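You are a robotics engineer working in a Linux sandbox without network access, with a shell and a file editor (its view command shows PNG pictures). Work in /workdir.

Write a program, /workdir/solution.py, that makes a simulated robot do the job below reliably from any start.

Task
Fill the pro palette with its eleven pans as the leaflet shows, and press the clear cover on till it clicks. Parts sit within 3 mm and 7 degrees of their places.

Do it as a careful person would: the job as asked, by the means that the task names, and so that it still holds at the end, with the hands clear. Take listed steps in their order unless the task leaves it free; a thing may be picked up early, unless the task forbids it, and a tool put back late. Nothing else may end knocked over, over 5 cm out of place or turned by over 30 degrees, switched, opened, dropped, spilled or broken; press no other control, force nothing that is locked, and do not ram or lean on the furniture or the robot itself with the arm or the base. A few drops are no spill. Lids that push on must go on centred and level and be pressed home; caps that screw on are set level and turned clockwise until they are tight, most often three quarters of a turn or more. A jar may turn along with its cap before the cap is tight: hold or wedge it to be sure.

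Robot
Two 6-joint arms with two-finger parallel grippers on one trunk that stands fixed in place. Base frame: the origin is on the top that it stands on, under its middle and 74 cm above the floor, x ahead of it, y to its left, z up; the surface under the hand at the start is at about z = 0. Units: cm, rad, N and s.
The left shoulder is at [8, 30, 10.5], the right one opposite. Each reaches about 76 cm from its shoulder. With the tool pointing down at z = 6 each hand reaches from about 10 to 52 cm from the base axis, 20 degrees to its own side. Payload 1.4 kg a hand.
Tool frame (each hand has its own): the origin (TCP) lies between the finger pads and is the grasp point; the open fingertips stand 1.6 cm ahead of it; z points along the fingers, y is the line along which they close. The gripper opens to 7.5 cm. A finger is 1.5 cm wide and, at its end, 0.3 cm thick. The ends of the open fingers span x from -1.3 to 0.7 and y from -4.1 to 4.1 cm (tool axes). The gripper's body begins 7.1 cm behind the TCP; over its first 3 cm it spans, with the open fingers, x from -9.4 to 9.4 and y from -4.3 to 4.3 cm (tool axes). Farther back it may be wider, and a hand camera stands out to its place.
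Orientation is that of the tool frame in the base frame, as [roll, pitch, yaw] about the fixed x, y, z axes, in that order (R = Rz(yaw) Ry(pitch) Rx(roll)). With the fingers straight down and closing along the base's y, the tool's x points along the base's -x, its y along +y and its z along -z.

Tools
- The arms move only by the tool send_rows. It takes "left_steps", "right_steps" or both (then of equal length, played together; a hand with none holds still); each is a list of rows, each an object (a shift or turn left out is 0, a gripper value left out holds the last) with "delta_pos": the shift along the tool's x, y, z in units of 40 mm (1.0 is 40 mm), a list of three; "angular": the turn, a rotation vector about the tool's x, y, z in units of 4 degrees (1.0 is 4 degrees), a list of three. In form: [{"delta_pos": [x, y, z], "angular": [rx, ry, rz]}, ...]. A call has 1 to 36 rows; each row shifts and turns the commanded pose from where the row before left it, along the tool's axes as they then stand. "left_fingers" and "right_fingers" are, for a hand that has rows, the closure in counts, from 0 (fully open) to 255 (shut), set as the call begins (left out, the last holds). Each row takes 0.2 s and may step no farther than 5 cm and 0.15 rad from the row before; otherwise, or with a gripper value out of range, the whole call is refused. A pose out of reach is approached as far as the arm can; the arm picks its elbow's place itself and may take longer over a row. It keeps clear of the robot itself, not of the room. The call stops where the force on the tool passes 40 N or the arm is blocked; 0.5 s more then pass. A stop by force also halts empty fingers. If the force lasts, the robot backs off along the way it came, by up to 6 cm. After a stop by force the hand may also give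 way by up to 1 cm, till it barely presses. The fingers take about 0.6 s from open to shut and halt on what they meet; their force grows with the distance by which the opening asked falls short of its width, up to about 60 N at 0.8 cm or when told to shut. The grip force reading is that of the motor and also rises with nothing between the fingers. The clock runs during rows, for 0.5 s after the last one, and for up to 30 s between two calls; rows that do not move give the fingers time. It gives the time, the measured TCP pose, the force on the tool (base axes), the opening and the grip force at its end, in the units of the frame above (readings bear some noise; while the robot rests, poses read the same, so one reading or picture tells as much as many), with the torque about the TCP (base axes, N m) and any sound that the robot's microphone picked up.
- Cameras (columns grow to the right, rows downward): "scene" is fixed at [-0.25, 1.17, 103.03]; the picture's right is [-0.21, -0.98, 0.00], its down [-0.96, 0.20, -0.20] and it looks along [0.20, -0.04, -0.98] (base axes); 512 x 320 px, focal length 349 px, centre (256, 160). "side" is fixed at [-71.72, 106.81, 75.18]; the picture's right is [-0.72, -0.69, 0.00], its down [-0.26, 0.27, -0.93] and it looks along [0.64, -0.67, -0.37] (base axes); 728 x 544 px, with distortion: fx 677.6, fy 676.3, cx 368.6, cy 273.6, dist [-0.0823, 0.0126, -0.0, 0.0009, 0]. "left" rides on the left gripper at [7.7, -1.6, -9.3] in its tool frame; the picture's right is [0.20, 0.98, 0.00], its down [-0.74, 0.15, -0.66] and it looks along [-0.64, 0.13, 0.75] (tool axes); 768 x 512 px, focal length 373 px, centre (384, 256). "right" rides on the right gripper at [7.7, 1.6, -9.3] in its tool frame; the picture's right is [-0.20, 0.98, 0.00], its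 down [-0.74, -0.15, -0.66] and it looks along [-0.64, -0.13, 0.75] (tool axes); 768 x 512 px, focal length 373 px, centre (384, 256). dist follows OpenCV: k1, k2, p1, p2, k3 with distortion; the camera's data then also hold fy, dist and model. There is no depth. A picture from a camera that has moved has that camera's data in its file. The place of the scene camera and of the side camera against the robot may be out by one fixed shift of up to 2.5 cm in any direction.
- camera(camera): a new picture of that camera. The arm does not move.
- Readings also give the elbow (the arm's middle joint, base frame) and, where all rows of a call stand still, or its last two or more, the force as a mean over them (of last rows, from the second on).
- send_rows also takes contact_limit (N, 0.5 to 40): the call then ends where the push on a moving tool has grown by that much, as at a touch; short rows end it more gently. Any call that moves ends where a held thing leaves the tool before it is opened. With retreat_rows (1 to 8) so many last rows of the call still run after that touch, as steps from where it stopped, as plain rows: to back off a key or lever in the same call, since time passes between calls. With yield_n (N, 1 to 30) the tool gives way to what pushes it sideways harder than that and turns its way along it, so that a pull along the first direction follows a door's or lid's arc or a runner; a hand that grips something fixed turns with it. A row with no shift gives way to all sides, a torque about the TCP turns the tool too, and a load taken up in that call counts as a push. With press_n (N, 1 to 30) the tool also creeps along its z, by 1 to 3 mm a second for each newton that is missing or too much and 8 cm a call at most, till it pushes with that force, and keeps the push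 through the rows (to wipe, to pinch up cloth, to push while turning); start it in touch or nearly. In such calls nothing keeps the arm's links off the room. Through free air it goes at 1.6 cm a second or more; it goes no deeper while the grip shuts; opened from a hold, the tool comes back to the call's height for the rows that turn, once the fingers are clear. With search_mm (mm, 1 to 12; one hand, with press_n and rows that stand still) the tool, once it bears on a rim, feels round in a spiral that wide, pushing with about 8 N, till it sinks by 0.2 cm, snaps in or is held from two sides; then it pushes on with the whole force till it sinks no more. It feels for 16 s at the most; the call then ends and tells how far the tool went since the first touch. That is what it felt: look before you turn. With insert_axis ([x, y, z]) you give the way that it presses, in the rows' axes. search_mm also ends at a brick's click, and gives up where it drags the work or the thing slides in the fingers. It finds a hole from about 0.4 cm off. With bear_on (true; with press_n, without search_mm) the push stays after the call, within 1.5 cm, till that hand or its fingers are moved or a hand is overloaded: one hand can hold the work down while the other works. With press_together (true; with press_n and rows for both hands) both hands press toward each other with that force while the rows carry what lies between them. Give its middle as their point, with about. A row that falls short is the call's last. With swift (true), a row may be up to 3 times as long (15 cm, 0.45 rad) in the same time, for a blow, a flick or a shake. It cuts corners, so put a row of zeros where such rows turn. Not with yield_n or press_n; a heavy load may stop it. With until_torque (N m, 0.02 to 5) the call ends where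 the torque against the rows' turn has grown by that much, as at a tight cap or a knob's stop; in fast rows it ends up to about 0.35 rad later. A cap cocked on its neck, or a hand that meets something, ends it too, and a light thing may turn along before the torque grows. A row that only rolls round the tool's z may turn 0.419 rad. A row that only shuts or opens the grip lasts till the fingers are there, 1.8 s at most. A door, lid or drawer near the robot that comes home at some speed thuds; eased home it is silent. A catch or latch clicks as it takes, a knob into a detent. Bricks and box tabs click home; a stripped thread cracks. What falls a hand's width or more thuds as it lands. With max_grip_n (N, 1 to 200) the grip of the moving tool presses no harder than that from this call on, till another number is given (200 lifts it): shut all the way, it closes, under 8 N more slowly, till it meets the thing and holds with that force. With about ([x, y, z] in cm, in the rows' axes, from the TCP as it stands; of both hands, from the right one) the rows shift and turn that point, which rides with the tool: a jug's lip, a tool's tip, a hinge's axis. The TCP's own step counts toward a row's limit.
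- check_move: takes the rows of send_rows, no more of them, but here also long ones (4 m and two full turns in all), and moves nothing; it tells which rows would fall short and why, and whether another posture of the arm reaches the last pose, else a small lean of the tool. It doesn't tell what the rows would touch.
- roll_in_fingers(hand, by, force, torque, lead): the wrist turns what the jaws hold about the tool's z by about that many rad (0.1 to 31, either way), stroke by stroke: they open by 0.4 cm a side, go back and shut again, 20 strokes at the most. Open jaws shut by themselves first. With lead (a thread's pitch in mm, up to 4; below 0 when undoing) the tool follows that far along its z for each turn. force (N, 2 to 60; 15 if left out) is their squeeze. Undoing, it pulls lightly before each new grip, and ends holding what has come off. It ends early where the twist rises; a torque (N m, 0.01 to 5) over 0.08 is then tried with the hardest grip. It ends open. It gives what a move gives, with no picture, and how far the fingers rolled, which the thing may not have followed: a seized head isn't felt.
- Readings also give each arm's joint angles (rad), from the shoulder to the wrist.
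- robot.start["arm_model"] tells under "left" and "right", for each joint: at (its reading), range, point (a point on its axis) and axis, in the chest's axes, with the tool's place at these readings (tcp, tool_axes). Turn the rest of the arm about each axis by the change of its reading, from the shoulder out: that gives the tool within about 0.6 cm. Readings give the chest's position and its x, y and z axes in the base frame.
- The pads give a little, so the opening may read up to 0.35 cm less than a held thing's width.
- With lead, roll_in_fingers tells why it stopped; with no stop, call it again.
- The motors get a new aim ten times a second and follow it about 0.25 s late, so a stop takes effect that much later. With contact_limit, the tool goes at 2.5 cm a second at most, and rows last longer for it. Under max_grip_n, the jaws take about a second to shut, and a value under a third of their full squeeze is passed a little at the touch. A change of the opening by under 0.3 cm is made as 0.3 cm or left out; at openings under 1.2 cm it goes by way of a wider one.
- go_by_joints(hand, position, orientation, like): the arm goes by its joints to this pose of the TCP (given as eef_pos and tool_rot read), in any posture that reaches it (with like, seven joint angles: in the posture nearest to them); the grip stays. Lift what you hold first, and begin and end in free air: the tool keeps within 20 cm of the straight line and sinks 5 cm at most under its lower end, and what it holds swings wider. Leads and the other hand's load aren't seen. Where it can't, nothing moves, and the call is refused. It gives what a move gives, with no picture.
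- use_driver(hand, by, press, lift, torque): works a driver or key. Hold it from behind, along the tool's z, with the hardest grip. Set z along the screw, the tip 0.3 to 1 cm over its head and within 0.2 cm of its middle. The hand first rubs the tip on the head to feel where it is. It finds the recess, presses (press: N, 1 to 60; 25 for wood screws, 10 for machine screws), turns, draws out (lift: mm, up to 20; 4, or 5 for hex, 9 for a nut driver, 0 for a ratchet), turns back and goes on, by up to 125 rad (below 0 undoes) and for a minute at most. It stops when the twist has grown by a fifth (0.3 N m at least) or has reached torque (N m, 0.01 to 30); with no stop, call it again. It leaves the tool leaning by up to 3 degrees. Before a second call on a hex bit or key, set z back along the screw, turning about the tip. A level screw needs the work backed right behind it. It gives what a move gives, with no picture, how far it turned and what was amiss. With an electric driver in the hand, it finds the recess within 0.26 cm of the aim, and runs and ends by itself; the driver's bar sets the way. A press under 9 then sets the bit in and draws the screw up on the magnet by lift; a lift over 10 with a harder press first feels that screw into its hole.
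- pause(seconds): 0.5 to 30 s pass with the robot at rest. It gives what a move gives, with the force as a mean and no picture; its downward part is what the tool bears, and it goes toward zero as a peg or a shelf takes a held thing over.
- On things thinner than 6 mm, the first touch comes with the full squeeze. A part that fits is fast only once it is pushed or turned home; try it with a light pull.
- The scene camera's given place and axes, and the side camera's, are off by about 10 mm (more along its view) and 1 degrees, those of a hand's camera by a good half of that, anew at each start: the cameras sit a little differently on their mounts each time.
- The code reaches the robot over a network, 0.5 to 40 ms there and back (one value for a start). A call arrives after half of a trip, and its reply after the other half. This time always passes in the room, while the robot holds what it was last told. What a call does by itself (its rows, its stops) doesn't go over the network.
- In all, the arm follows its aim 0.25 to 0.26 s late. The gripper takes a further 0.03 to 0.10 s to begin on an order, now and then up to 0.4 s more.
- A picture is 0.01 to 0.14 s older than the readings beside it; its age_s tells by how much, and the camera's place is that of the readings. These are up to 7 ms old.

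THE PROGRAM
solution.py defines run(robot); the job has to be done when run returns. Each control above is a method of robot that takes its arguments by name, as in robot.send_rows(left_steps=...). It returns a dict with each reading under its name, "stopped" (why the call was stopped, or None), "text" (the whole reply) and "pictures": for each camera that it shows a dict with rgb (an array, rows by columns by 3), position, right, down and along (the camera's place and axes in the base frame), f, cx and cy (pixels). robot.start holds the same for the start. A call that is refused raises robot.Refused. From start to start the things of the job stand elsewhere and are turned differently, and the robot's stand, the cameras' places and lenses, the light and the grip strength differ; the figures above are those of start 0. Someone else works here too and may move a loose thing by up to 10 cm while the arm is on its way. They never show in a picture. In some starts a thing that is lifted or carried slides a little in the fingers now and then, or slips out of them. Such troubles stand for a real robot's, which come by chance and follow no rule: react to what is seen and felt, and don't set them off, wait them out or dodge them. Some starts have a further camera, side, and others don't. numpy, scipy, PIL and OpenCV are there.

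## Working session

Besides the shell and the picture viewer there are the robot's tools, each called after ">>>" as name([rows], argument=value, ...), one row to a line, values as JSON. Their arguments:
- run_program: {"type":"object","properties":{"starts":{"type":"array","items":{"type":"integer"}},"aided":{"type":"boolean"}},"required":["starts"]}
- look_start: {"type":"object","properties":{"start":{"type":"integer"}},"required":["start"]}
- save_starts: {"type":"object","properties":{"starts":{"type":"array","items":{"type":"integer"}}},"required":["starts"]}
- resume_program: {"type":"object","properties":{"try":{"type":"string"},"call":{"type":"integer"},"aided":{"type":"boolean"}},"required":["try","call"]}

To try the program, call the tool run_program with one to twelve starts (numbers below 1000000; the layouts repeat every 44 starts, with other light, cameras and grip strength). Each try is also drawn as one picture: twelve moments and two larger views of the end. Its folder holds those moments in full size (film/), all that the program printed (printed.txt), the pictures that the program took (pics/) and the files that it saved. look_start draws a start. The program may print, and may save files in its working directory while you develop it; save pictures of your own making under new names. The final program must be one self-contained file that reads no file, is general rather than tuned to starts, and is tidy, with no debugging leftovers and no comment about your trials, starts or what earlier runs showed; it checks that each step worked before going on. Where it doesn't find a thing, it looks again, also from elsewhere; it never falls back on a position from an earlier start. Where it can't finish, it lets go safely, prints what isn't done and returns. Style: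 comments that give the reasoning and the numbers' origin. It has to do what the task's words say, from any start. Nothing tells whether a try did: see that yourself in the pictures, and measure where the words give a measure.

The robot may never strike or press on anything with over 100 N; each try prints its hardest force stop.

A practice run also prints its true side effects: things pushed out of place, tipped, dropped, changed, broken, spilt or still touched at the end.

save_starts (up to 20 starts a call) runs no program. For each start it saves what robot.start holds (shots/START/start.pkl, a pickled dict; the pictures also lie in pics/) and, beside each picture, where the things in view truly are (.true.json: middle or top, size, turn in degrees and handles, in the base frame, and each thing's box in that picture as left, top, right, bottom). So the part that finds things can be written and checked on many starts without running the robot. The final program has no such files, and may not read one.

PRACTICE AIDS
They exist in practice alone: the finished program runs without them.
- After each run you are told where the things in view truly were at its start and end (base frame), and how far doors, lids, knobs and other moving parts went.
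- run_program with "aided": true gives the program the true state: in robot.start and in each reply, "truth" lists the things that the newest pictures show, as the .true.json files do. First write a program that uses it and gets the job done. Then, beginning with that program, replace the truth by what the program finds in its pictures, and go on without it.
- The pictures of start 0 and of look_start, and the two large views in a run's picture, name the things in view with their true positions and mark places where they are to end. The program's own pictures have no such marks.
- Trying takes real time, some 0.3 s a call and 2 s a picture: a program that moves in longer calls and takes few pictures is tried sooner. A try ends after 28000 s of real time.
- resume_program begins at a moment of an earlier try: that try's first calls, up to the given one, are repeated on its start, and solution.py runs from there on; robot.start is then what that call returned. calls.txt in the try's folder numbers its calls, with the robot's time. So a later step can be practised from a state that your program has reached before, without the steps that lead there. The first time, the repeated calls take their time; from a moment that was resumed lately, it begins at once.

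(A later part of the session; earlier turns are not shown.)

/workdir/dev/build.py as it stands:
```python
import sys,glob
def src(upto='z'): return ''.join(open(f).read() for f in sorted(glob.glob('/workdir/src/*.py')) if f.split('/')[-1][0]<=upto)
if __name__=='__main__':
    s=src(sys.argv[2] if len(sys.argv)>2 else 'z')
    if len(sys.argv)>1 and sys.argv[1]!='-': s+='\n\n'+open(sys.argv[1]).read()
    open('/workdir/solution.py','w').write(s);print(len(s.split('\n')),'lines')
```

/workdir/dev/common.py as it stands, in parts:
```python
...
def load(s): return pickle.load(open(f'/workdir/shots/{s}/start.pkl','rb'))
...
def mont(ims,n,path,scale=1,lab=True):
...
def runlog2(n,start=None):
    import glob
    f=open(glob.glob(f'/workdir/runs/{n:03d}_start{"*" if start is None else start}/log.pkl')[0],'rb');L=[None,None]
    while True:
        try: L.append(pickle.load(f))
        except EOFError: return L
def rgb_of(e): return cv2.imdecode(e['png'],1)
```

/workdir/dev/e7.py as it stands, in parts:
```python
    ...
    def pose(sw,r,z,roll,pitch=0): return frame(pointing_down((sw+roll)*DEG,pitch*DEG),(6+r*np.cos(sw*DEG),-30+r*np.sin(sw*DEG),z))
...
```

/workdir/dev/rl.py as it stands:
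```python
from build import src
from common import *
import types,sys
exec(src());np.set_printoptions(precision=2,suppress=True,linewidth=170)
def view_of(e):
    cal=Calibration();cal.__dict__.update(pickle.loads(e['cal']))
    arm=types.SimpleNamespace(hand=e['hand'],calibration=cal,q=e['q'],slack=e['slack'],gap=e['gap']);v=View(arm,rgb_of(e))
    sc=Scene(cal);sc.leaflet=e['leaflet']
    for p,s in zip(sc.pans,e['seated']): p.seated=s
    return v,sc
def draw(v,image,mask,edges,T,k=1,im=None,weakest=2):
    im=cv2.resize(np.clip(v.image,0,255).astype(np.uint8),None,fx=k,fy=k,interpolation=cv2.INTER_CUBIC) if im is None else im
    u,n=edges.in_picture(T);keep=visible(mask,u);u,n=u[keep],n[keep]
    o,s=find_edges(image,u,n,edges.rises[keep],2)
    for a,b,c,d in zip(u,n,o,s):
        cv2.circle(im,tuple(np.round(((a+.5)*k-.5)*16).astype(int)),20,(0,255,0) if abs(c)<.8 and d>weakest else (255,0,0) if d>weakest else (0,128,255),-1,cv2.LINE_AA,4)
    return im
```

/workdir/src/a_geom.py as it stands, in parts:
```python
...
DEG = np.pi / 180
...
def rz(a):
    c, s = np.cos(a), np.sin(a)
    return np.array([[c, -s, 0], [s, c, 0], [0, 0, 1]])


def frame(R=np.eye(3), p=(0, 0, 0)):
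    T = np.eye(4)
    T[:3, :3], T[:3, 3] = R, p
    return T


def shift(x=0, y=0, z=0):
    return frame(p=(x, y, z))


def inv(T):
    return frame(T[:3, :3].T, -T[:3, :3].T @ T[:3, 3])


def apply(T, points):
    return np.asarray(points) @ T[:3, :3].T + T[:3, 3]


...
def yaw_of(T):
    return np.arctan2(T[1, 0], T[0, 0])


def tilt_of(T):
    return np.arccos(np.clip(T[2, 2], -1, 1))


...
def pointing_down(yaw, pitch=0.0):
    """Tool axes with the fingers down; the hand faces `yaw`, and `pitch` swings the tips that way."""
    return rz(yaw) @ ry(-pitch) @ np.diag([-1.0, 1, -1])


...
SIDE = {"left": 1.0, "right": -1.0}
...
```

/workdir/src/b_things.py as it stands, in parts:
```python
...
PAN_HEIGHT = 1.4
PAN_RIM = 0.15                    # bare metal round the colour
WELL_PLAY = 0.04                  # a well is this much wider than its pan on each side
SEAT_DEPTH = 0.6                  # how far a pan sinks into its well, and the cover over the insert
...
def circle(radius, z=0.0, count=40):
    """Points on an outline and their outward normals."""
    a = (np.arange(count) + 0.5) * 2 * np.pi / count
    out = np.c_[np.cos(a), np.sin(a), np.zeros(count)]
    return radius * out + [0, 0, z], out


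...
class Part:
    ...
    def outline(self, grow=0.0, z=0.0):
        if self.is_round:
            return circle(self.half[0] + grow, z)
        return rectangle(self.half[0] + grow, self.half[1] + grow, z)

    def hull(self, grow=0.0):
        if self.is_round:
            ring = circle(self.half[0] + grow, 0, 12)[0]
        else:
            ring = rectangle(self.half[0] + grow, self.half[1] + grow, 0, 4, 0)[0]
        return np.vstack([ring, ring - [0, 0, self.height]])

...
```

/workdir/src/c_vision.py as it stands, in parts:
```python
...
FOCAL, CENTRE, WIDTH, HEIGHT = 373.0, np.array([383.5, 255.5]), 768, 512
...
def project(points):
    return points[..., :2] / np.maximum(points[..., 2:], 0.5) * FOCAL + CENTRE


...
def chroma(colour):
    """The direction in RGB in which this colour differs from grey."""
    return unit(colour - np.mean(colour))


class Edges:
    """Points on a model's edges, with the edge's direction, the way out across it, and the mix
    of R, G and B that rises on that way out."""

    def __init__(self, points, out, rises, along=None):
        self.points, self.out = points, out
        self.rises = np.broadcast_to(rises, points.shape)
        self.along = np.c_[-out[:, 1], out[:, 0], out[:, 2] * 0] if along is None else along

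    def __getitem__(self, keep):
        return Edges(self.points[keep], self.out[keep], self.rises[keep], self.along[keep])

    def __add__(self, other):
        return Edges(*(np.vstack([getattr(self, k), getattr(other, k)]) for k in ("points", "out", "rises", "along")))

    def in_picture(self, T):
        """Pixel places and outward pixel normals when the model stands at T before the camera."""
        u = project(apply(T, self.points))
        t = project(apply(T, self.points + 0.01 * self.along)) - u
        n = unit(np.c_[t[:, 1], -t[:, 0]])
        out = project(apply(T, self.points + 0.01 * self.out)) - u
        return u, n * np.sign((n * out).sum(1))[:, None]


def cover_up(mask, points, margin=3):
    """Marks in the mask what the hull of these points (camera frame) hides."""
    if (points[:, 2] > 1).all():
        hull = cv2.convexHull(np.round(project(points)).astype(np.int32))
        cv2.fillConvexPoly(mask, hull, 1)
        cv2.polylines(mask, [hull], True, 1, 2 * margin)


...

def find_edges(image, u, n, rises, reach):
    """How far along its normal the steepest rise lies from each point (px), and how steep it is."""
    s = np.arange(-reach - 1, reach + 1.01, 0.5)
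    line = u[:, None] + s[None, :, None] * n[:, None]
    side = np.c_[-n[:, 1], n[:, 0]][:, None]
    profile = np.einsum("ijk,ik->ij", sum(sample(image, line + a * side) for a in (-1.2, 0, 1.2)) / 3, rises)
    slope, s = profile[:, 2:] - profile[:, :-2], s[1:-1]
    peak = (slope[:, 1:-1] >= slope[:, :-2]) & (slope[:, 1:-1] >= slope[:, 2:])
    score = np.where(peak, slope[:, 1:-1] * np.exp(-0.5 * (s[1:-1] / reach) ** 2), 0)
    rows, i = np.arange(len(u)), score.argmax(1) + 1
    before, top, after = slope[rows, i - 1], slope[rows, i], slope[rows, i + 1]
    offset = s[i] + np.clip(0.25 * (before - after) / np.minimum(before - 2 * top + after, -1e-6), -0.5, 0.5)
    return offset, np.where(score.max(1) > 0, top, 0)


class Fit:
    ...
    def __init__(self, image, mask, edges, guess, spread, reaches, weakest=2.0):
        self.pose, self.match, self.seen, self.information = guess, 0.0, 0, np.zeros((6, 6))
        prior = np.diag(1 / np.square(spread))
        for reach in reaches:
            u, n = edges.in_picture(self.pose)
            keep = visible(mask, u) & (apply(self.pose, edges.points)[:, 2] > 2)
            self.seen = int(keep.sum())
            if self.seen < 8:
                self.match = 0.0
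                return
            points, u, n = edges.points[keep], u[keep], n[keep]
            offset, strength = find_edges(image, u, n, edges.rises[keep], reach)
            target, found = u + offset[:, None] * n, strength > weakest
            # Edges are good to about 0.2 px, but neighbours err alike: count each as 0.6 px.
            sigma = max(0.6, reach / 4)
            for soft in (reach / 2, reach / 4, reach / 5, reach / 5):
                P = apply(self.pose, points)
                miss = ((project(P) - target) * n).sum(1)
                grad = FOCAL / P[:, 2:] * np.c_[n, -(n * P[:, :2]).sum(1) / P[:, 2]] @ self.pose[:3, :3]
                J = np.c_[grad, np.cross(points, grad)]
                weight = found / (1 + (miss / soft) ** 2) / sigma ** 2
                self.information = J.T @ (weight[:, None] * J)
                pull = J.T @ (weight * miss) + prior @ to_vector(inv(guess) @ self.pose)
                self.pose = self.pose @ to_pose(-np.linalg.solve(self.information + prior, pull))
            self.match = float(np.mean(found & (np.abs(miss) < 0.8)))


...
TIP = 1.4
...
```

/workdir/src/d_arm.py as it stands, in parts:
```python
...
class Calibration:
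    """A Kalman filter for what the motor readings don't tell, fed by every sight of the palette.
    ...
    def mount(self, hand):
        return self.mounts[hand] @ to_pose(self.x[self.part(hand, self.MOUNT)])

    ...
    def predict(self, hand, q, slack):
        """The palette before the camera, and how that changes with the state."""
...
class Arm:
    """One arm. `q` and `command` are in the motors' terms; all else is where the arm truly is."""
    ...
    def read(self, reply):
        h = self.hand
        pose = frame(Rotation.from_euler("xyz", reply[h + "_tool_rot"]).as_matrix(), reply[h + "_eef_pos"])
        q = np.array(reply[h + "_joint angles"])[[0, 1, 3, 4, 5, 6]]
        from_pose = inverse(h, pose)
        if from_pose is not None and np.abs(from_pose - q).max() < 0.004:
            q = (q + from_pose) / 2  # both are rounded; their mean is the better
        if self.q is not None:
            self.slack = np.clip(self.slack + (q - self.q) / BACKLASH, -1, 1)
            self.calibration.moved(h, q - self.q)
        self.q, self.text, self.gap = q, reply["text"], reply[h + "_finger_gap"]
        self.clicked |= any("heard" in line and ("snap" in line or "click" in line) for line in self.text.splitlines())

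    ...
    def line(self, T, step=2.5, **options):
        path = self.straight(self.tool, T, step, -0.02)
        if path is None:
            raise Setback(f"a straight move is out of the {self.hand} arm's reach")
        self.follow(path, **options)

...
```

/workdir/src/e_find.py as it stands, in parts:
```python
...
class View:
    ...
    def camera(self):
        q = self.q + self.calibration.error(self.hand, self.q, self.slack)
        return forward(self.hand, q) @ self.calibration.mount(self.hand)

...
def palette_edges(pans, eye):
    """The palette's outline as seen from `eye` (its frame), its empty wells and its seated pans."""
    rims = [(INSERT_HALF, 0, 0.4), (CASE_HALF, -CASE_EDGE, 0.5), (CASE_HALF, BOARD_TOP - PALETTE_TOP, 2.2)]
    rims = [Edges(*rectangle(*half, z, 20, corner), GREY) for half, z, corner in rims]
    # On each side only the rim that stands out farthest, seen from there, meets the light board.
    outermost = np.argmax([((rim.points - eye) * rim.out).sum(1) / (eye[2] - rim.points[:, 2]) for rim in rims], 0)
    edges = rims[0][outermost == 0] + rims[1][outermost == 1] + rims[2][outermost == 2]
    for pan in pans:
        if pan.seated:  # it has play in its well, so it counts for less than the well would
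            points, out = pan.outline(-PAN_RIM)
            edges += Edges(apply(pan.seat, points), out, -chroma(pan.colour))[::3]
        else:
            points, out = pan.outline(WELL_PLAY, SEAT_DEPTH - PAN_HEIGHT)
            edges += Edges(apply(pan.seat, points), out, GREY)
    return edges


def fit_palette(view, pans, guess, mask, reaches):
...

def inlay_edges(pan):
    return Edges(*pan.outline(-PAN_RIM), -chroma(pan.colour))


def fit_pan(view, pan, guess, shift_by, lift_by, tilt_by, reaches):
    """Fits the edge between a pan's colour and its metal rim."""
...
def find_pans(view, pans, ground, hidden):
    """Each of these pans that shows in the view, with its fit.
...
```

View /workdir/dev/a.png

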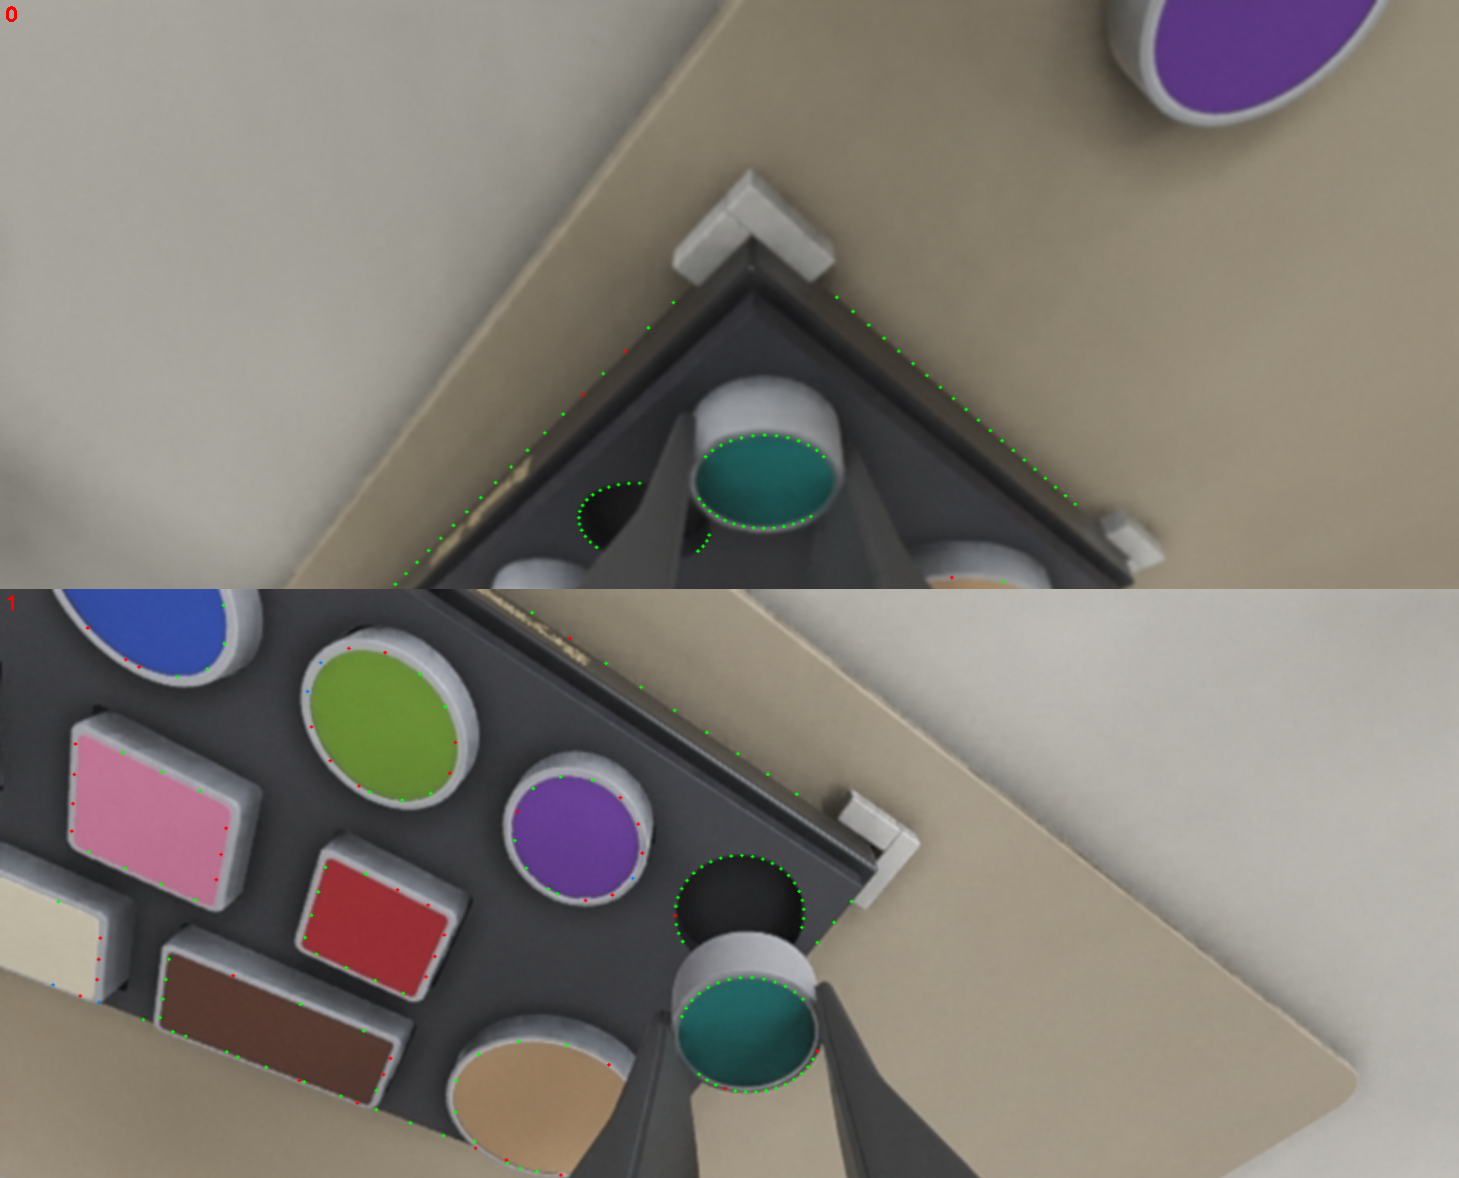

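```bash
cd /workdir && python - <<'EOF'
s=open('src/b_things.py').read()
s=s.replace("PAN_RIM = 0.15                    # bare metal round the colour\n","ROUND_RIM, SQUARE_RIM = 0.163, 0.139  # bare metal round a pan's colour\n")
s=s.replace('''    def hull(self''','''    def inlay(self):
        return self.outline(-ROUND_RIM if self.is_round else -SQUARE_RIM)

    def hull(self''')
open('src/b_things.py','w').write(s)
s=open('src/e_find.py').read()
s=s.replace("pan.outline(-PAN_RIM)","pan.inlay()")
s=s.replace('''def inlay_edges(pan):
    return Edges(*pan.inlay(), -chroma(pan.colour))
''','''def inlay_edges(pan):
    return Edges(*pan.inlay(), -chroma(pan.colour), ceiling=0)
''')
open('src/e_find.py','w').write(s)
s=open('src/c_vision.py').read()
s=s.replace('''    of R, G and B that rises on that way out."""

    def __init__(self, points, out, rises, along=None):
        self.points, self.out = points, out
        self.rises = np.broadcast_to(rises, points.shape)
        self.along = np.c_[-out[:, 1], out[:, 0], out[:, 2] * 0] if along is None else along

    def __getitem__(self, keep):
        return Edges(self.points[keep], self.out[keep], self.rises[keep], self.along[keep])

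    def __add__(self, other):
        return Edges(*(np.vstack([getattr(self, k), getattr(other, k)]) for k in ("points", "out", "rises", "along")))
''','''    of R, G and B that rises on that way out. A rise beyond `ceiling` belongs to the background;
    `play` (cm) is how far the edge may be from where the model has it."""

    def __init__(self, points, out, rises, along=None, ceiling=np.inf, play=0.0):
        self.points, self.out = points, out
        self.rises = np.broadcast_to(rises, points.shape)
        self.along = np.c_[-out[:, 1], out[:, 0], out[:, 2] * 0] if along is None else along
        self.ceiling, self.play = np.broadcast_to(ceiling, len(points)), np.broadcast_to(play, len(points))

    def __getitem__(self, keep):
        return Edges(**{name: values[keep] for name, values in vars(self).items()})

    def __add__(self, other):
        return Edges(**{name: np.concatenate([values, getattr(other, name)]) for name, values in vars(self).items()})
''')
s=s.replace('''def find_edges(image, u, n, rises, reach):''','''def find_edges(image, u, n, edges, reach):''')
s=s.replace('''for a in (-1.2, 0, 1.2)) / 3, rises)
''','''for a in (-1.2, 0, 1.2)) / 3, edges.rises)
    profile = np.minimum(profile, edges.ceiling[:, None])
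''')
s=s.replace("find_edges(image, u, n, edges.rises[keep], reach)","find_edges(image, u, n, edges[keep], reach)")
s=s.replace('''            sigma = max(0.6, reach / 4)
''','''            play = edges.play[keep] * FOCAL / apply(self.pose, points)[:, 2]
            sigma = max(0.6, reach / 4) + 2 * play
''')
s=s.replace("weight = found / (1 + (miss / soft) ** 2) / sigma ** 2","weight = found / (1 + (miss / (soft + play)) ** 2) / sigma ** 2")
s=s.replace("np.abs(miss) < 0.8))","np.abs(miss) < 0.8 + play))")
open('src/c_vision.py','w').write(s)
s=open('src/e_find.py').read()
s=s.replace('''        if pan.seated:  # it has play in its well, so it counts for less than the well would
''','''        if pan.seated:
''').replace("edges += Edges(apply(pan.seat, points), out, -chroma(pan.colour))[::3]","edges += Edges(apply(pan.seat, points), out, -chroma(pan.colour), ceiling=0, play=WELL_PLAY)")
open('src/e_find.py','w').write(s)
EOF
cd dev && sed -i 's/edges.rises\[keep\],2/edges[keep],2/' rl.py && cat > t12.py <<'EOF'
from rl import *
L=runlog2(14)
for i,e in enumerate(L[:-1]):
    if not e or e['held'] or not L[i+1]['held']: continue
    v,sc=view_of(e);p=[p for p in sc.pans if p.name==L[i+1]['held']][0]
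    F=find_pans(v,[p],sc.ground,sc.hidden)
    if p not in F: print(i,'none');continue
    W=v.camera@F[p].pose;t=e['truth'][p.name]['centre']
    g=sc.calibration.predict(v.hand,v.q,v.slack)[0];f=fit_palette(v,sc.pans,g,v.mask,(7,4,2,2))
    zp=(inv(f.pose)@F[p].pose)[2,3]+2.8 if f.seen>60 and f.match>.7 else np.nan
    e2=L[i+1];v2,s2=view_of(e2);M=s2.calibration.mount(v.hand);h=fit_pan(v2,p,inv(M)@e2['hold'],.5,.5,.15,(6,3,2,2));H=M@h.pose
    g=s2.calibration.predict(v2.hand,v2.q,v2.slack)[0];m=v2.mask.copy();cover_up(m,apply(h.pose,p.hull(.15)));f2=fit_palette(v2,s2.pans,g,m,(7,4,2,2))
    print(i,v.hand[0],p.name[:6],f'z {W[2,3]:.2f} via pal {zp:.2f} true {t[2]+.7:.1f} m {F[p].match:.2f} tilt {tilt_of(W)/DEG:.1f}| hand depth {TIP-H[2,3]:.2f} (was {TIP-e2["hold"][2,3]:.2f}) xy',H[:2,3],'n',H[:2,2]/DEG,f'm {h.match:.2f} pal {f2.match:.2f}/{f2.seen}', 'slack',v.slack[1:4])
for h in SIDE: print(h,sc.calibration.x[sc.calibration.FIRST[h]:][:30].reshape(5,6)*1000)
EOF
python t12.py
```

```text
12 r highli z 1.96 via pal 1.72 true 2.2 m 1.00 tilt 1.0| hand depth 0.60 (was 0.61) xy [-0.06  0.  ] n [-0.57 -0.17] m 1.00 pal 0.94/211 slack [ 1. -1.  1.]
20 r contou z 2.06 via pal nan true 2.2 m 1.00 tilt 0.5| hand depth 0.68 (was 0.69) xy [0.06 0.  ] n [-1.15  0.06] m 0.95 pal 0.98/257 slack [ 1. -1.  1.]
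25 r face p z 2.04 via pal nan true 2.2 m 1.00 tilt 0.7| hand depth 0.39 (was 0.34) xy [0.23 0.01] n [-9.27 -0.34] m 1.00 pal 0.97/153 slack [ 1. -1.  1.]
30 r orange z 2.13 via pal 2.33 true 2.2 m 1.00 tilt 0.2| hand depth 0.63 (was 0.64) xy [ 0.02 -0.03] n [-0.32  1.68] m 1.00 pal 0.98/298 slack [ 1. -1.  1.]
41 r pink l z 1.99 via pal nan true 2.2 m 1.00 tilt 0.3| hand depth 0.74 (was 0.75) xy [-0.04 -0.  ] n [ 0.11 -0.11] m 1.00 pal 0.99/358 slack [ 1. -1.  1.]
49 r red li z 1.41 via pal nan true 1.4 m 1.00 tilt 0.3| hand depth 0.84 (was 0.84) xy [-0.13 -0.  ] n [0.01 1.54] m 0.95 pal 0.98/391 slack [ 1. -1.  1.]
54 r green  z 2.29 via pal nan true 2.2 m 1.00 tilt 0.3| hand depth 0.85 (was 0.74) xy [0.09 0.03] n [0.23 0.18] m 1.00 pal 0.95/389 slack [ 1. -1.  1.]
61 l purple z 0.80 via pal nan true 1.4 m 1.00 tilt 0.6| hand depth 1.08 (was 0.85) xy [-0.34  0.  ] n [-28.23  -0.17] m 0.92 pal 0.92/342 slack [ 1. -1.  1.]
63 l purple z 2.34 via pal 2.36 true 2.2 m 1.00 tilt 0.2| hand depth 0.97 (was 0.89) xy [0.06 0.01] n [0.26 0.7 ] m 1.00 pal 0.91/238 slack [ 1. -1.  1.]
65 l purple z 2.33 via pal 2.21 true 2.2 m 1.00 tilt 0.1| hand depth 1.06 (was 0.91) xy [-0.09  0.  ] n [0.47 0.07] m 1.00 pal 0.91/222 slack [-1.  1. -1.]
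67 l purple z 2.31 via pal 2.27 true 2.2 m 1.00 tilt 0.3| hand depth 1.14 (was 0.98) xy [ 0.25 -0.02] n [-0.93  0.82] m 1.00 pal 0.91/243 slack [-1.  1. -1.]
69 l purple z 2.39 via pal 2.18 true 2.2 m 1.00 tilt 0.3| hand depth 1.23 (was 1.08) xy [ 0.11 -0.02] n [-0.41  0.49] m 1.00 pal 0.91/213 slack [-1. -1.  1.]
71 l purple z 2.31 via pal 2.30 true 2.2 m 1.00 tilt 0.4| hand depth 1.11 (was 0.99) xy [ 0.03 -0.  ] n [ 0.39 -0.41] m 1.00 pal 0.93/227 slack [ 0.45 -1.    1.  ]
73 l purple z 2.41 via pal nan true 2.2 m 1.00 tilt 0.2| hand depth 0.96 (was 0.83) xy [0.12 0.  ] n [0.32 0.41] m 1.00 pal 0.91/234 slack [-1.  1. -1.]
75 l teal s z 1.21 via pal nan true 1.4 m 1.00 tilt 0.6| hand depth 0.65 (was 0.53) xy [0.05 0.  ] n [-8.7  -0.34] m 1.00 pal 0.87/257 slack [-1.  1. -1.]
79 l teal s z 1.46 via pal 1.39 true 1.4 m 1.00 tilt 0.2| hand depth 1.03 (was 0.85) xy [-0.09  0.01] n [-8.03  0.19] m 1.00 pal 0.87/259 slack [ 0.26 -1.    1.  ]
83 l teal s z 1.47 via pal 1.51 true 1.4 m 1.00 tilt 0.4| hand depth 0.91 (was 0.78) xy [-0.04 -0.  ] n [-7.88  0.67] m 1.00 pal 0.87/251 slack [-1.  1. -1.]
87 l teal s z 1.46 via pal 1.49 true 1.4 m 1.00 tilt 0.3| hand depth 0.88 (was 0.77) xy [ 0.05 -0.01] n [-7.8   0.46] m 1.00 pal 0.88/252 slack [-1.  1.  1.]
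91 l teal s z 1.32 via pal 1.41 true 1.4 m 1.00 tilt 0.3| hand depth 1.05 (was 0.92) xy [ 0.07 -0.01] n [-7.79 -0.06] m 1.00 pal 0.94/299 slack [-1.  1.  1.]
106 l teal s z 1.51 via pal nan true 1.4 m 1.00 tilt 0.2| hand depth 0.87 (was 0.73) xy [-0.04 -0.05] n [-7.81  0.26] m 0.96 pal 0.86/246 slack [-1.  1.  1.]
110 l teal s z 1.28 via pal 1.29 true 1.4 m 1.00 tilt 0.3| hand depth 1.05 (was 0.86) xy [ 0.28 -0.07] n [-8.73  0.23] m 0.96 pal 0.87/252 slack [-1.  1.  1.]
114 l teal s z 1.39 via pal 1.49 true 1.4 m 1.00 tilt 0.2| hand depth 0.91 (was 0.77) xy [ 0.26 -0.05] n [7.44 0.05] m 1.00 pal 0.92/403 slack [ 1. -1.  1.]
128 r yellow z 2.14 via pal 2.19 true 2.2 m 1.00 tilt 0.3| hand depth 0.91 (was 0.78) xy [0.14 0.05] n [-0.35  0.39] m 1.00 pal 0.94/349 slack [ 1. -1. -1.]
133 r blue s z 1.39 via pal nan true 1.4 m 1.00 tilt 0.3| hand depth 1.00 (was 0.88) xy [0.4  0.03] n [8.03 0.11] m 1.00 pal 0.93/318 slack [ 1. -1.  1.]
137 r blue s z 2.24 via pal nan true 2.2 m 1.00 tilt 0.2| hand depth 1.10 (was 0.99) xy [0.06 0.02] n [-0.42  0.03] m 1.00 pal 0.88/353 slack [-1.  1. -1.]
143 r purple z 2.49 via pal 3.18 true 2.2 m 1.00 tilt 0.3| hand depth 0.85 (was 0.75) xy [0.1  0.03] n [0.68 0.3 ] m 1.00 pal 0.99/396 slack [ 1. -1. -1.]
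148 r teal s z 1.59 via pal 1.54 true 1.4 m 0.97 tilt 0.4| hand depth 0.86 (was 0.85) xy [0.06 0.03] n [0.21 0.14] m 1.00 pal 0.96/301 slack [ 1. -1.  1.]
152 r teal s z 2.22 via pal nan true 2.2 m 1.00 tilt 0.3| hand depth 1.06 (was 0.99) xy [0.24 0.03] n [-0.51 -0.09] m 1.00 pal 0.94/302 slack [-1.  1. -1.]
155 r teal s z 2.24 via pal nan true 2.2 m 1.00 tilt 0.2| hand depth 1.10 (was 0.95) xy [0.11 0.02] n [-0.35 -0.01] m 1.00 pal 0.69/120 slack [-1.  1. -1.]
157 r teal s z 2.26 via pal nan true 2.2 m 1.00 tilt 0.3| hand depth 0.96 (was 1.02) xy [0.13 0.02] n [0.23 0.  ] m 1.00 pal 0.95/301 slack [-1.  1. -1.]
160 r teal s z 2.25 via pal nan true 2.2 m 0.97 tilt 0.0| hand depth 0.91 (was 0.93) xy [0.26 0.02] n [-0.62 -0.3 ] m 1.00 pal 0.95/297 slack [-1.  1. -1.]
163 r teal s z 2.25 via pal nan true 2.2 m 0.97 tilt 0.4| hand depth 0.92 (was 0.96) xy [0.14 0.02] n [-0.01 -0.03] m 1.00 pal 0.92/302 slack [-1.  1. -1.]
166 r teal s z 2.30 via pal nan true 2.2 m 1.00 tilt 0.1| hand depth 0.89 (was 0.86) xy [0.27 0.03] n [-0.96  0.18] m 1.00 pal 0.93/298 slack [-1.  1. -1.]
170 r teal s z 2.29 via pal 2.44 true 2.2 m 1.00 tilt 0.2| hand depth 1.07 (was 1.12) xy [0.13 0.02] n [-0.43 -0.07] m 1.00 pal 0.68/118 slack [-1.  1. -1.]
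173 r teal s z 2.30 via pal 2.44 true 2.2 m 1.00 tilt 0.2| hand depth 0.71 (was 0.72) xy [0.39 0.02] n [-0.51  0.27] m 1.00 pal 0.94/299 slack [ 1. -1. -1.]
177 r teal s z 2.49 via pal nan true 2.2 m 1.00 tilt 0.3| hand depth 0.80 (was 0.82) xy [0.11 0.03] n [-0.24  0.21] m 1.00 pal 0.95/300 slack [-1.  1. -1.]
181 r teal s z 2.25 via pal 2.36 true 2.2 m 1.00 tilt 0.2| hand depth 0.80 (was 0.80) xy [0.32 0.02] n [-0.36  0.47] m 1.00 pal 0.98/297 slack [-1.  1. -1.]
185 r teal s z 2.45 via pal nan true 2.2 m 1.00 tilt 0.3| hand depth 0.82 (was 0.84) xy [0.13 0.02] n [-0.04 -0.28] m 1.00 pal 0.96/299 slack [-1.  1. -1.]
189 r teal s z 2.17 via pal 2.58 true 2.2 m 1.00 tilt 0.2| hand depth 0.96 (was 0.95) xy [0.28 0.03] n [-0.4   0.46] m 1.00 pal 0.93/302 slack [-1.  1. -1.]
192 r teal s z 2.18 via pal 2.59 true 2.2 m 1.00 tilt 0.3| hand depth 1.12 (was 1.07) xy [0.28 0.03] n [-0.39  0.23] m 1.00 pal 0.68/117 slack [-1.  1. -1.]
194 r teal s z 2.18 via pal 2.58 true 2.2 m 1.00 tilt 0.5| hand depth 0.71 (was 0.72) xy [0.18 0.03] n [0.18 0.79] m 1.00 pal 0.94/300 slack [-1.  1. -1.]
198 r teal s z 2.46 via pal 2.59 true 2.2 m 1.00 tilt 0.3| hand depth 0.94 (was 0.94) xy [0.12 0.03] n [-0.39  0.03] m 1.00 pal 0.97/300 slack [-1.  1. -1.]
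left [[ -2.36  -6.66  23.23 -12.97  30.27  -3.42]
 [  0.     0.84  -1.54  10.37  -6.29  -0.23]
 [ -2.14   0.52   0.74  -0.3   -0.87  -1.13]
 [  0.    -0.02  -0.     0.01   1.04   0.  ]
 [ -6.25   0.03 -38.07   3.36  -0.97   1.73]]
right [[  6.93 -11.4   16.14 -36.74  -6.02  37.42]
 [  0.     1.11  -1.83   5.2    9.34  -0.22]
 [ -2.16  -0.71  -0.29  -0.16  -1.43  -1.42]
 [ -0.     0.05   0.02   0.02  -0.07  -0.  ]
 [ -1.98 -21.25 -16.09   0.22  -0.06   0.02]]
```

```bash
cd /workdir/dev && cat > t13.py <<'EOF'
from rl import *
L=runlog2(14);R={}
for i,e in enumerate(L[:-1]):
    if not e or not e['held']: continue
    v,sc=view_of(e);p=[p for p in sc.pans if p.name==e['held']][0];M=sc.calibration.mount(v.hand)
    h=fit_pan(v,p,inv(M)@e['hold'],.5,.5,.15,(6,3,2,2))
    g=sc.calibration.predict(v.hand,v.q,v.slack)[0];m=v.mask.copy();cover_up(m,apply(h.pose,p.hull(.15)));f=fit_palette(v,sc.pans,g,m,(7,4,2,2))
    if f.seen<150 or f.match<.8: continue
    W=inv(f.pose)@h.pose@shift(z=-.7);t=np.array(e['truth'][p.name]['centre']);pc=np.array(e['truth']['pro palette']['centre'])+[0,0,1]
    if np.hypot(*W[:2,3])>11: continue
    d=apply(frame(rz(-yaw_of(v.camera@inv(M)@frame(np.diag([-1,1,-1]))))),W[:3,3]-(t-pc))
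    R.setdefault((v.hand,p.name),[]).append(d)
for k,a in R.items(): print(k,len(a),np.mean(a,0),np.std(a,0))
print({(load(s)['pictures'][h]['f'],load(s)['pictures'][h]['cx']) for s in range(0,44,3) for h in SIDE})
EOF
python t13.py; sed -n '222,232p' ../runs/014_start0/calls.txt; grep -n "^\[2[2-3][0-9]\]" ../runs/014_start0/printed.txt | cut -c1-200
```

```text
('right', 'highlighter pan') 6 [ 0.05  0.   -0.07] [0.02 0.04 0.03]
('right', 'contour pan') 3 [-0.05 -0.03  0.03] [0.01 0.04 0.02]
('right', 'face powder pan') 3 [-0.06  0.    0.09] [0.03 0.02 0.01]
('right', 'orange lip pan') 9 [ 0.11 -0.04 -0.07] [0.04 0.03 0.02]
('right', 'pink lip pan') 6 [ 0.01 -0.04 -0.06] [0.03 0.03 0.02]
('right', 'red lip pan') 3 [-0.07 -0.04  0.05] [0.03 0.02 0.01]
('right', 'green shadow pan') 3 [-0.13  0.02  0.14] [0.02 0.01 0.03]
('left', 'teal shadow pan') 30 [-0.1  -0.08  0.17] [0.04 0.08 0.1 ]
('right', 'yellow shadow pan') 3 [-0.1  -0.02  0.15] [0.03 0.01 0.05]
('right', 'blue shadow pan') 4 [-0.14  0.02  0.2 ] [0.02 0.03 0.06]
('right', 'purple shadow pan') 3 [-0.19  0.01  0.25] [0.02 0.03 0.02]
('right', 'teal shadow pan') 20 [-0.14  0.06  0.23] [0.04 0.03 0.05]
{(373.0, 384.0)}
222 452.7 s send_rows
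223 454.4 s send_rows
224 456.4 s send_rows
225 458.9 s send_rows
226 463.3 s send_rows
227 463.3 s camera
228 465.2 s send_rows
229 467.1 s send_rows
230 468.4 s send_rows
231 471.0 s send_rows
232 473.3 s send_rows
170:[221] look 62 l [22.2 -2.9  7.5] pal 0.88/226 s3.0 corr 0.21 0.3 held d 0.38 0.5 depth 0.85 aside 12.90 up 3.74 tilt 0.4 turn 0.0
171:[222]       line miss mm [-2.1  0.  -3.9] [ 0.2  0.7 -0. ] 
172:[223]       line miss mm [-0.6 -0.1  3.1] [ 0.   0.6 -0. ] contact
173:[225] grip purple shadow pan at [22.7 -3.7  2.2] tilt 0 left pitch 0 gap 4.4 cost 0.0 relay cpu 30
174:[227] look 63 l [22.9 -3.7  7.1] pal 0.77/124 s2.3 corr 0.20 0.5 
175:[228]       line miss mm [-0.  -0.6  1.8] [ 0.2 -0.1 -0.1] 
176:[229]       line miss mm [ 1.  -1.2  0.9] [-0.1 -0.3 -0.1] contact
177:[230]       line miss mm [ 1.4 -0.8 -0.2] [-0.1 -0.2  0.2] contact
178:[234] look 64 l [22.9 -3.7  7.3] pal 0.87/191 s2.4 corr 0.13 0.3 held d 0.17 0.7 depth 0.89 aside 12.70 up 3.20 tilt 0.7 turn 0.0
179:[235]       line miss mm [ 0.7 -1.5  1.4] [-0.1 -0.1  0.2] 
180:[236]       line miss mm [-1.5  0.5  2.9] [0.  0.2 0.2] contact
181:[238] grip purple shadow pan at [22.7 -3.7  2.2] tilt 0 left pitch 0 gap 4.4 cost 0.0 relay cpu 32
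```

```bash
cd /workdir/dev && cat > t14.py <<'EOF'
from rl import *
L=runlog2(14);ims=[]
for i,nm in ((144,'purple'),(143,'purple'),(129,'yellow'),(128,'yellow'),(42,'pink'),(41,'pink')):
    e=L[i];v,sc=view_of(e);p=[p for p in sc.pans if p.name.startswith(nm)][0];M=sc.calibration.mount(v.hand)
    h=fit_pan(v,p,inv(M)@e['hold'],.5,.5,.15,(6,3,2,2)) if e['held'] else find_pans(v,[p],sc.ground,sc.hidden)[p]
    x,y=project(h.pose[:3,3]).astype(int);k=5;im=cv2.resize(rgb_of(e),None,fx=k,fy=k,interpolation=cv2.INTER_CUBIC)
    for pts,c in ((p.inlay()[0],(0,255,0)),(p.outline()[0],(255,0,0)),(p.outline(0,-1.4)[0],(255,255,0))):
        for a in project(apply(h.pose,pts)): cv2.circle(im,tuple(np.round(((a+.5)*k-.5)*16).astype(int)),24,c,-1,cv2.LINE_AA,4)
    ims.append(im[(y-62)*k:(y+48)*k,(x-55)*k:(x+55)*k])
mont([ims[i] for i in (0,2,4,1,3,5)],3,'a.png',.9)
EOF
python t14.py
```

```text
(no output)
```

View /workdir/dev/a.png

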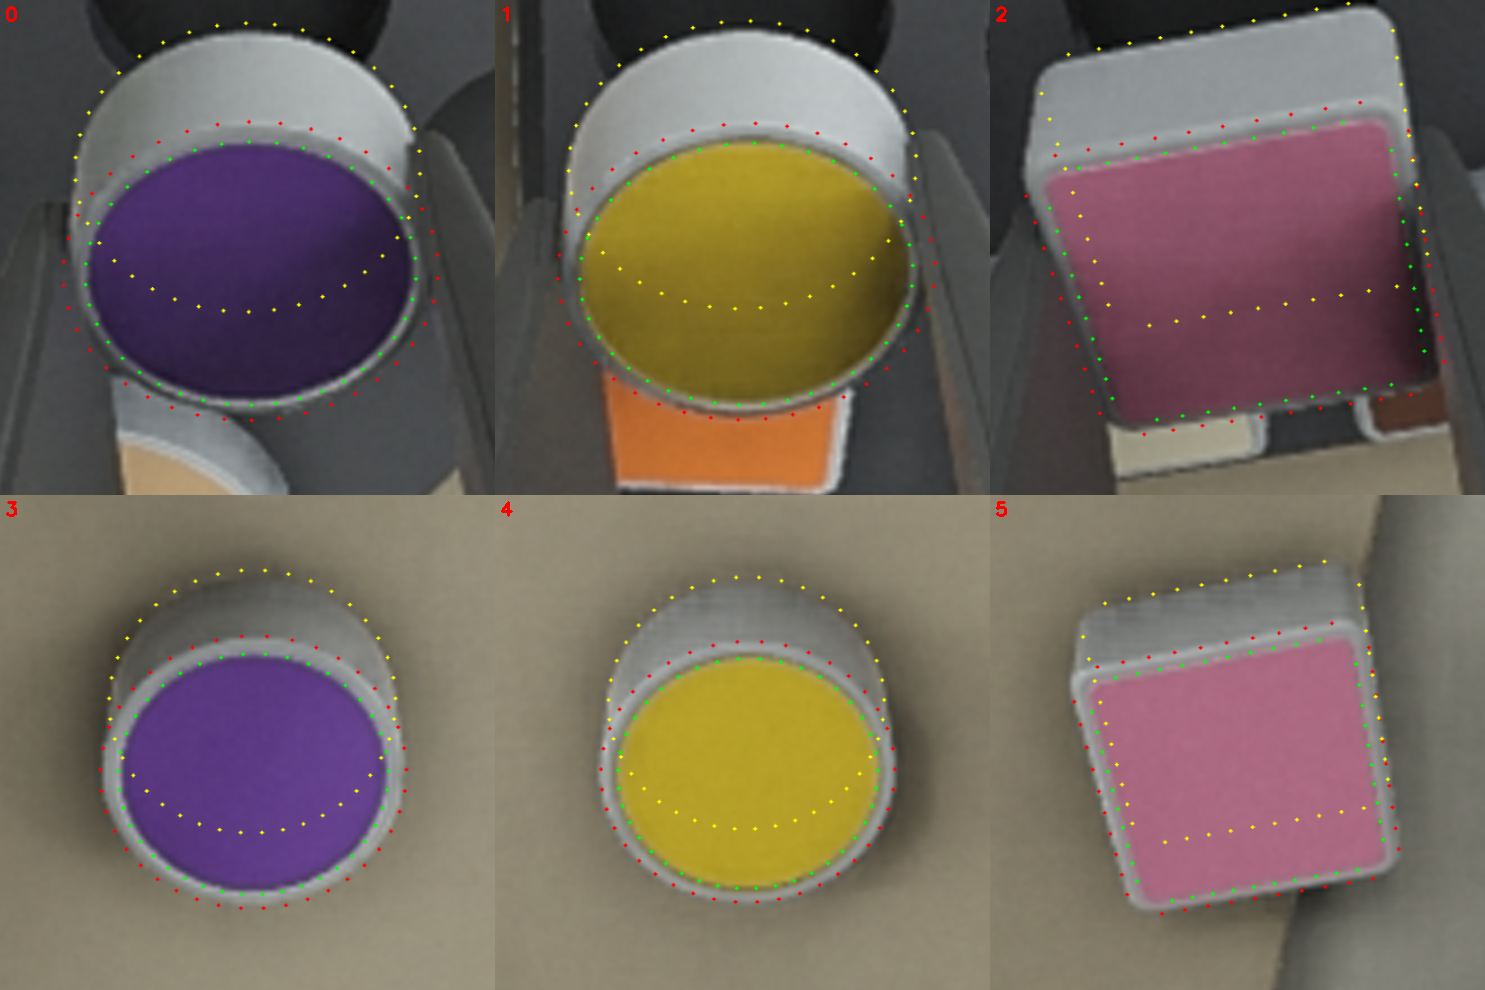

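```bash
cd /workdir && python - <<'EOF'
s=open('src/d_arm.py').read()
s=s.replace("            q = (q + from_pose) / 2  # both are rounded; their mean is the better\n","            q = from_pose  # the pose is given to 0.1 mm, which the rounded joint angles would spoil\n")
open('src/d_arm.py','w').write(s)
EOF
cd dev && cat > e8.py <<'EOF'
import pickle
def run(robot):
    cal=Calibration();a=Arm(robot,'right',cal);rng=np.random.default_rng(1);out=[]
    f=a.send
    def send(c,**k):
        b=(a.command.copy(),a.q.copy());f(c,**k);out.append((*b,a.command.copy(),a.q.copy(),len(c)))
    a.send=send
    for (x,y,yaw) in ((30,-26,0),(24,-10,0),(30,-5,90)):
        T=frame(pointing_down(yaw*DEG),(x,y,8))
        a.line(shift(z=2.5)@T,2)
        for rep in range(3):
            T=shift(*rng.normal(0,.12,2))@T;o=[]
            a.line(shift(z=2)@T,.8)
            for z in (1.3,.8,.5,.3,.15,0,-.15):
                a.line(shift(z=z)@T,.2,settle=2);o.append(str(((a.tool-shift(z=z)@T)[:3,3]*10).round(1)))
            print(' '.join(o))
    pickle.dump(out,open('lag.pkl','wb'))
EOF
python build.py e8.py d
```

```text
693 lines
```

>>> run_program(starts=[0,7], aided=true)

```text
start 0: the program ran to its end; ended at 111 s after 76 calls; force stops 0; side effects: none; picture: runs/015_start0/film.png
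truly, at the start (base frame, cm): face powder pan middle [42.9, -3.7, 1.5], turned 77.0 degrees; contour pan middle [30.9, -3.7, 1.5], turned 144.0 degrees; highlighter pan middle [38.2, -20.9, 1.5], turned -17.0 degrees; red lip pan middle [15.5, 11.1, 0.7], turned -119.0 degrees; pink lip pan middle [44.6, -31.3, 1.5], turned -70.0 degrees; orange lip pan middle [23.5, -0.8, 1.5], turned -67.0 degrees; teal shadow pan middle [36.6, 16.5, 0.7], turned 113.0 degrees; purple shadow pan middle [55.7, 4.2, 0.7], turned -41.0 degrees; green shadow pan middle [21.3, 5.7, 1.5], turned 70.0 degrees; blue shadow pan middle [27.4, 13.9, 0.7], turned 90.0 degrees; yellow shadow pan middle [39.7, -14.9, 1.5], turned 11.0 degrees; palette cover middle [27.7, -45.2, 2.5], turned -136.0 degrees; beige work board middle [31.6, -20.5, 0.7], turned -90.0 degrees; pro palette middle [26.6, -20.5, 1.8], turned -90.0 degrees; palette leaflet middle [59.2, -23.4, 13.3], turned -93.0 degrees; guide ring middle [34.6, 22.8, -32.2], turned -90.0 degrees
truly, at the end (base frame, cm): face powder pan middle [42.9, -3.7, 1.5], turned 77.0 degrees; contour pan middle [30.9, -3.7, 1.5], turned 144.0 degrees; highlighter pan middle [38.2, -20.9, 1.5], turned -17.0 degrees; red lip pan middle [15.5, 11.1, 0.7], turned -119.0 degrees; pink lip pan middle [44.6, -31.3, 1.5], turned -70.0 degrees; orange lip pan middle [23.5, -0.8, 1.5], turned -67.0 degrees; teal shadow pan middle [36.6, 16.5, 0.7], turned 113.0 degrees; purple shadow pan middle [55.7, 4.2, 0.7], turned -41.0 degrees; green shadow pan middle [21.3, 5.7, 1.5], turned 70.0 degrees; blue shadow pan middle [27.4, 13.9, 0.7], turned 90.0 degrees; yellow shadow pan middle [39.7, -14.9, 1.5], turned 11.0 degrees; palette cover middle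 [27.7, -45.2, 2.5], turned -136.0 degrees; pro palette middle [26.6, -20.5, 1.8], turned -90.0 degrees; beige work board middle [31.6, -20.5, 0.7], turned -90.0 degrees; palette leaflet middle [59.2, -23.4, 13.3], turned -93.0 degrees; brown work board middle [35.6, 9.3, -33.1], turned -90.0 degrees
[ 1.7 -0.2  0.6] [-0.2  0.2 -1.3] [-0.1 -1.  -0.4] [0.1 0.4 0.9] [0.7 0.  1.8] [0.5 0.1 0.1] [-0.2  0.4 -0.1]
[ 0.8 -0.  -1.3] [-0.7 -0.  -0.7] [-0.1 -0.1  0.3] [-0.6  0.5  1. ] [0.4 0.4 1.4] [ 0.5  0.5 -0.1] [0.1 0.1 0.5]
[-0.3 -0.1  0.3] [ 0.6 -0.1  0.4] [ 0.  -0.1  0.1] [ 0.4 -0.6 -0.2] [-1.   0.1  0.1] [0.5 0.6 0.7] [ 0.6 -0.1 -0.5]
[0.8 0.6 1.5] [0.  0.6 0.5] [ 1.3 -0.3 -0.5] [-0.6  0.   0.1] [-0.7  0.1  0.8] [ 0.7  0.6 -0.4] [-0.5 -0.5 -1.3]
[-0.2 -1.   0.1] [ 0.4  0.  -0.1] [0.5 0.8 0.1] [-0.1 -0.6 -0.7] [ 0.5  0.1 -0.4] [ 0.1  0.  -0.6] [-1.1 -1.6 -0.2]
[0.8 0.8 1.6] [-0.9 -0.  -0.3] [ 0.5 -0.2  0.5] [-0.4  0.3 -0.4] [0.4 0.1 0. ] [-0.   0.9 -0.8] [-0.7 -0.6 -0.4]
[ 0.3  0.2 -0.9] [0.3 0.3 1. ] [-0.  -0.4  1.5] [ 0.2 -0.2  0. ] [0.5 0.4 0.6] [-0.4 -0.3 -2.4] [-1.1 -0.7 -1.5]
[ 0.8 -0.   1. ] [ 0.3 -0.4 -2.2] [ 0.1 -0.4  0. ] [ 0.4  0.4 -0.2] [0.4 0.4 0.2] [-0.1  0.4  0.3] [-1.   0.3 -0.3]
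[ 0.1  1.  -0.9] [-0.4 -0.6 -0.1] [0.2 1.3 0.6] [-1.2 -0.2 -2. ] [-0.3 -0.6 -0. ] [ 0.3 -0.1 -1.5] [0.3 0.2 0.2]

start 7: the program ran to its end; ended at 111 s after 76 calls; force stops 0; side effects: none; picture: runs/015_start7/film.png
truly, at the start (base frame, cm): face powder pan middle [29.7, 16.1, 0.7], turned -98.0 degrees; contour pan middle [23.7, 5.5, 1.5], turned -75.0 degrees; highlighter pan middle [37.6, -20.1, 1.5], turned 4.0 degrees; red lip pan middle [9.9, 4.0, 0.7], turned 52.0 degrees; pink lip pan middle [44.9, -3.9, 1.5], turned -123.0 degrees; orange lip pan middle [17.4, 16.1, 0.7], turned -13.0 degrees; teal shadow pan middle [23.6, -1.1, 1.5], turned -32.0 degrees; purple shadow pan middle [50.5, 7.8, 0.7], turned 102.0 degrees; green shadow pan middle [38.3, 11.6, 0.7], turned -75.0 degrees; blue shadow pan middle [13.5, -2.0, 0.7], turned -101.0 degrees; yellow shadow pan middle [37.0, -11.5, 1.5], turned 58.0 degrees; palette cover middle [24.3, -45.2, 2.5], turned 50.0 degrees; beige work board middle [31.6, -20.5, 0.7], turned -90.0 degrees; pro palette middle [26.6, -20.5, 1.8], turned -90.0 degrees; palette leaflet middle [59.7, -21.1, 13.3], turned -87.0 degrees
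truly, at the end (base frame, cm): face powder pan middle [29.7, 16.1, 0.7], turned -98.0 degrees; contour pan middle [23.7, 5.5, 1.5], turned -75.0 degrees; highlighter pan middle [37.6, -20.1, 1.5], turned 4.0 degrees; red lip pan middle [9.9, 4.0, 0.7], turned 52.0 degrees; pink lip pan middle [44.9, -3.9, 1.5], turned -123.0 degrees; orange lip pan middle [17.4, 16.1, 0.7], turned -13.0 degrees; teal shadow pan middle [23.6, -1.1, 1.5], turned -32.0 degrees; purple shadow pan middle [50.5, 7.8, 0.7], turned 102.0 degrees; green shadow pan middle [38.3, 11.6, 0.7], turned -75.0 degrees; blue shadow pan middle [13.5, -2.0, 0.7], turned -101.0 degrees; yellow shadow pan middle [37.0, -11.5, 1.5], turned 58.0 degrees; palette cover middle [24.3, -45.2, 2.5], turned 50.0 degrees; pro palette middle [26.6, -20.5, 1.8], turned -90.0 degrees; beige work board middle [31.6, -20.5, 0.7], turned -90.0 degrees; palette leaflet middle [59.7, -21.1, 13.3], turned -87.0 degrees
[0.9 0.6 0.9] [-0.  -1.1 -0.2] [ 0.8  0.5 -0.1] [-0.7 -0.8 -0.2] [0.6 0.1 0.2] [-0.3 -0.1  0.5] [-0.9  0.1 -0.4]
[0.4 0.2 0.4] [ 0.5 -0.2  0.5] [ 0.1  0.5 -0.1] [-0.   0.5 -0.1] [-0.6  0.4 -0.4] [-0.4 -0.   0.8] [-0.1  0.3 -1.2]
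[-0.6 -0.1 -0.2] [0.8 0.1 0.3] [-0.3  0.1 -0.3] [1.  0.3 0.8] [-0.7 -0.6 -0.7] [ 0.6 -0.3 -0.5] [-0.4  0.  -1. ]
[0.  0.1 0.3] [-0.2 -0.1 -0.1] [-0.6  0.7 -0.4] [-0.2  0.   1.3] [-0.1  0.3 -0.6] [-0.8 -0.3 -0.3] [-0.4 -0.1  0.6]
[-0.3  0.6 -0.4] [0.1 0.4 0.3] [0.2 0.4 1. ] [ 0.1 -0.1 -0.4] [ 0.2  0.  -1. ] [ 0.1  0.3 -0.1] [-0.4 -0.2  0.6]
[-0.  -0.7  0.2] [0.7 0.1 0.5] [-0.3 -0.5 -0.9] [-0.1  0.1  0.4] [0.6 0.2 0.7] [-0.1  0.3  0.5] [-0.3 -0.7 -0.5]
[0.2 0.2 1. ] [0.2 0.8 0.7] [0.1 0.8 0.1] [-0.6 -0.3 -0.6] [-0.1 -0.4 -0. ] [ 0.3 -0.3  1. ] [0.8 0.2 0.2]
[-0.2 -0.1 -1.8] [ 0.2 -0.4 -0. ] [0.3 0.3 0.4] [-0.3 -0.5 -1. ] [-0.  -0.  -0.7] [-0.1  0.1  1.1] [-0.5  0.1 -1.7]
[0.4 0.9 2. ] [-0.2  0.1  0.1] [-0.8 -0.1 -1.2] [-0.5 -0.4 -0.6] [0.4 0.8 1.3] [0.2 0.9 1.3] [0.1 0.9 0.4]
```

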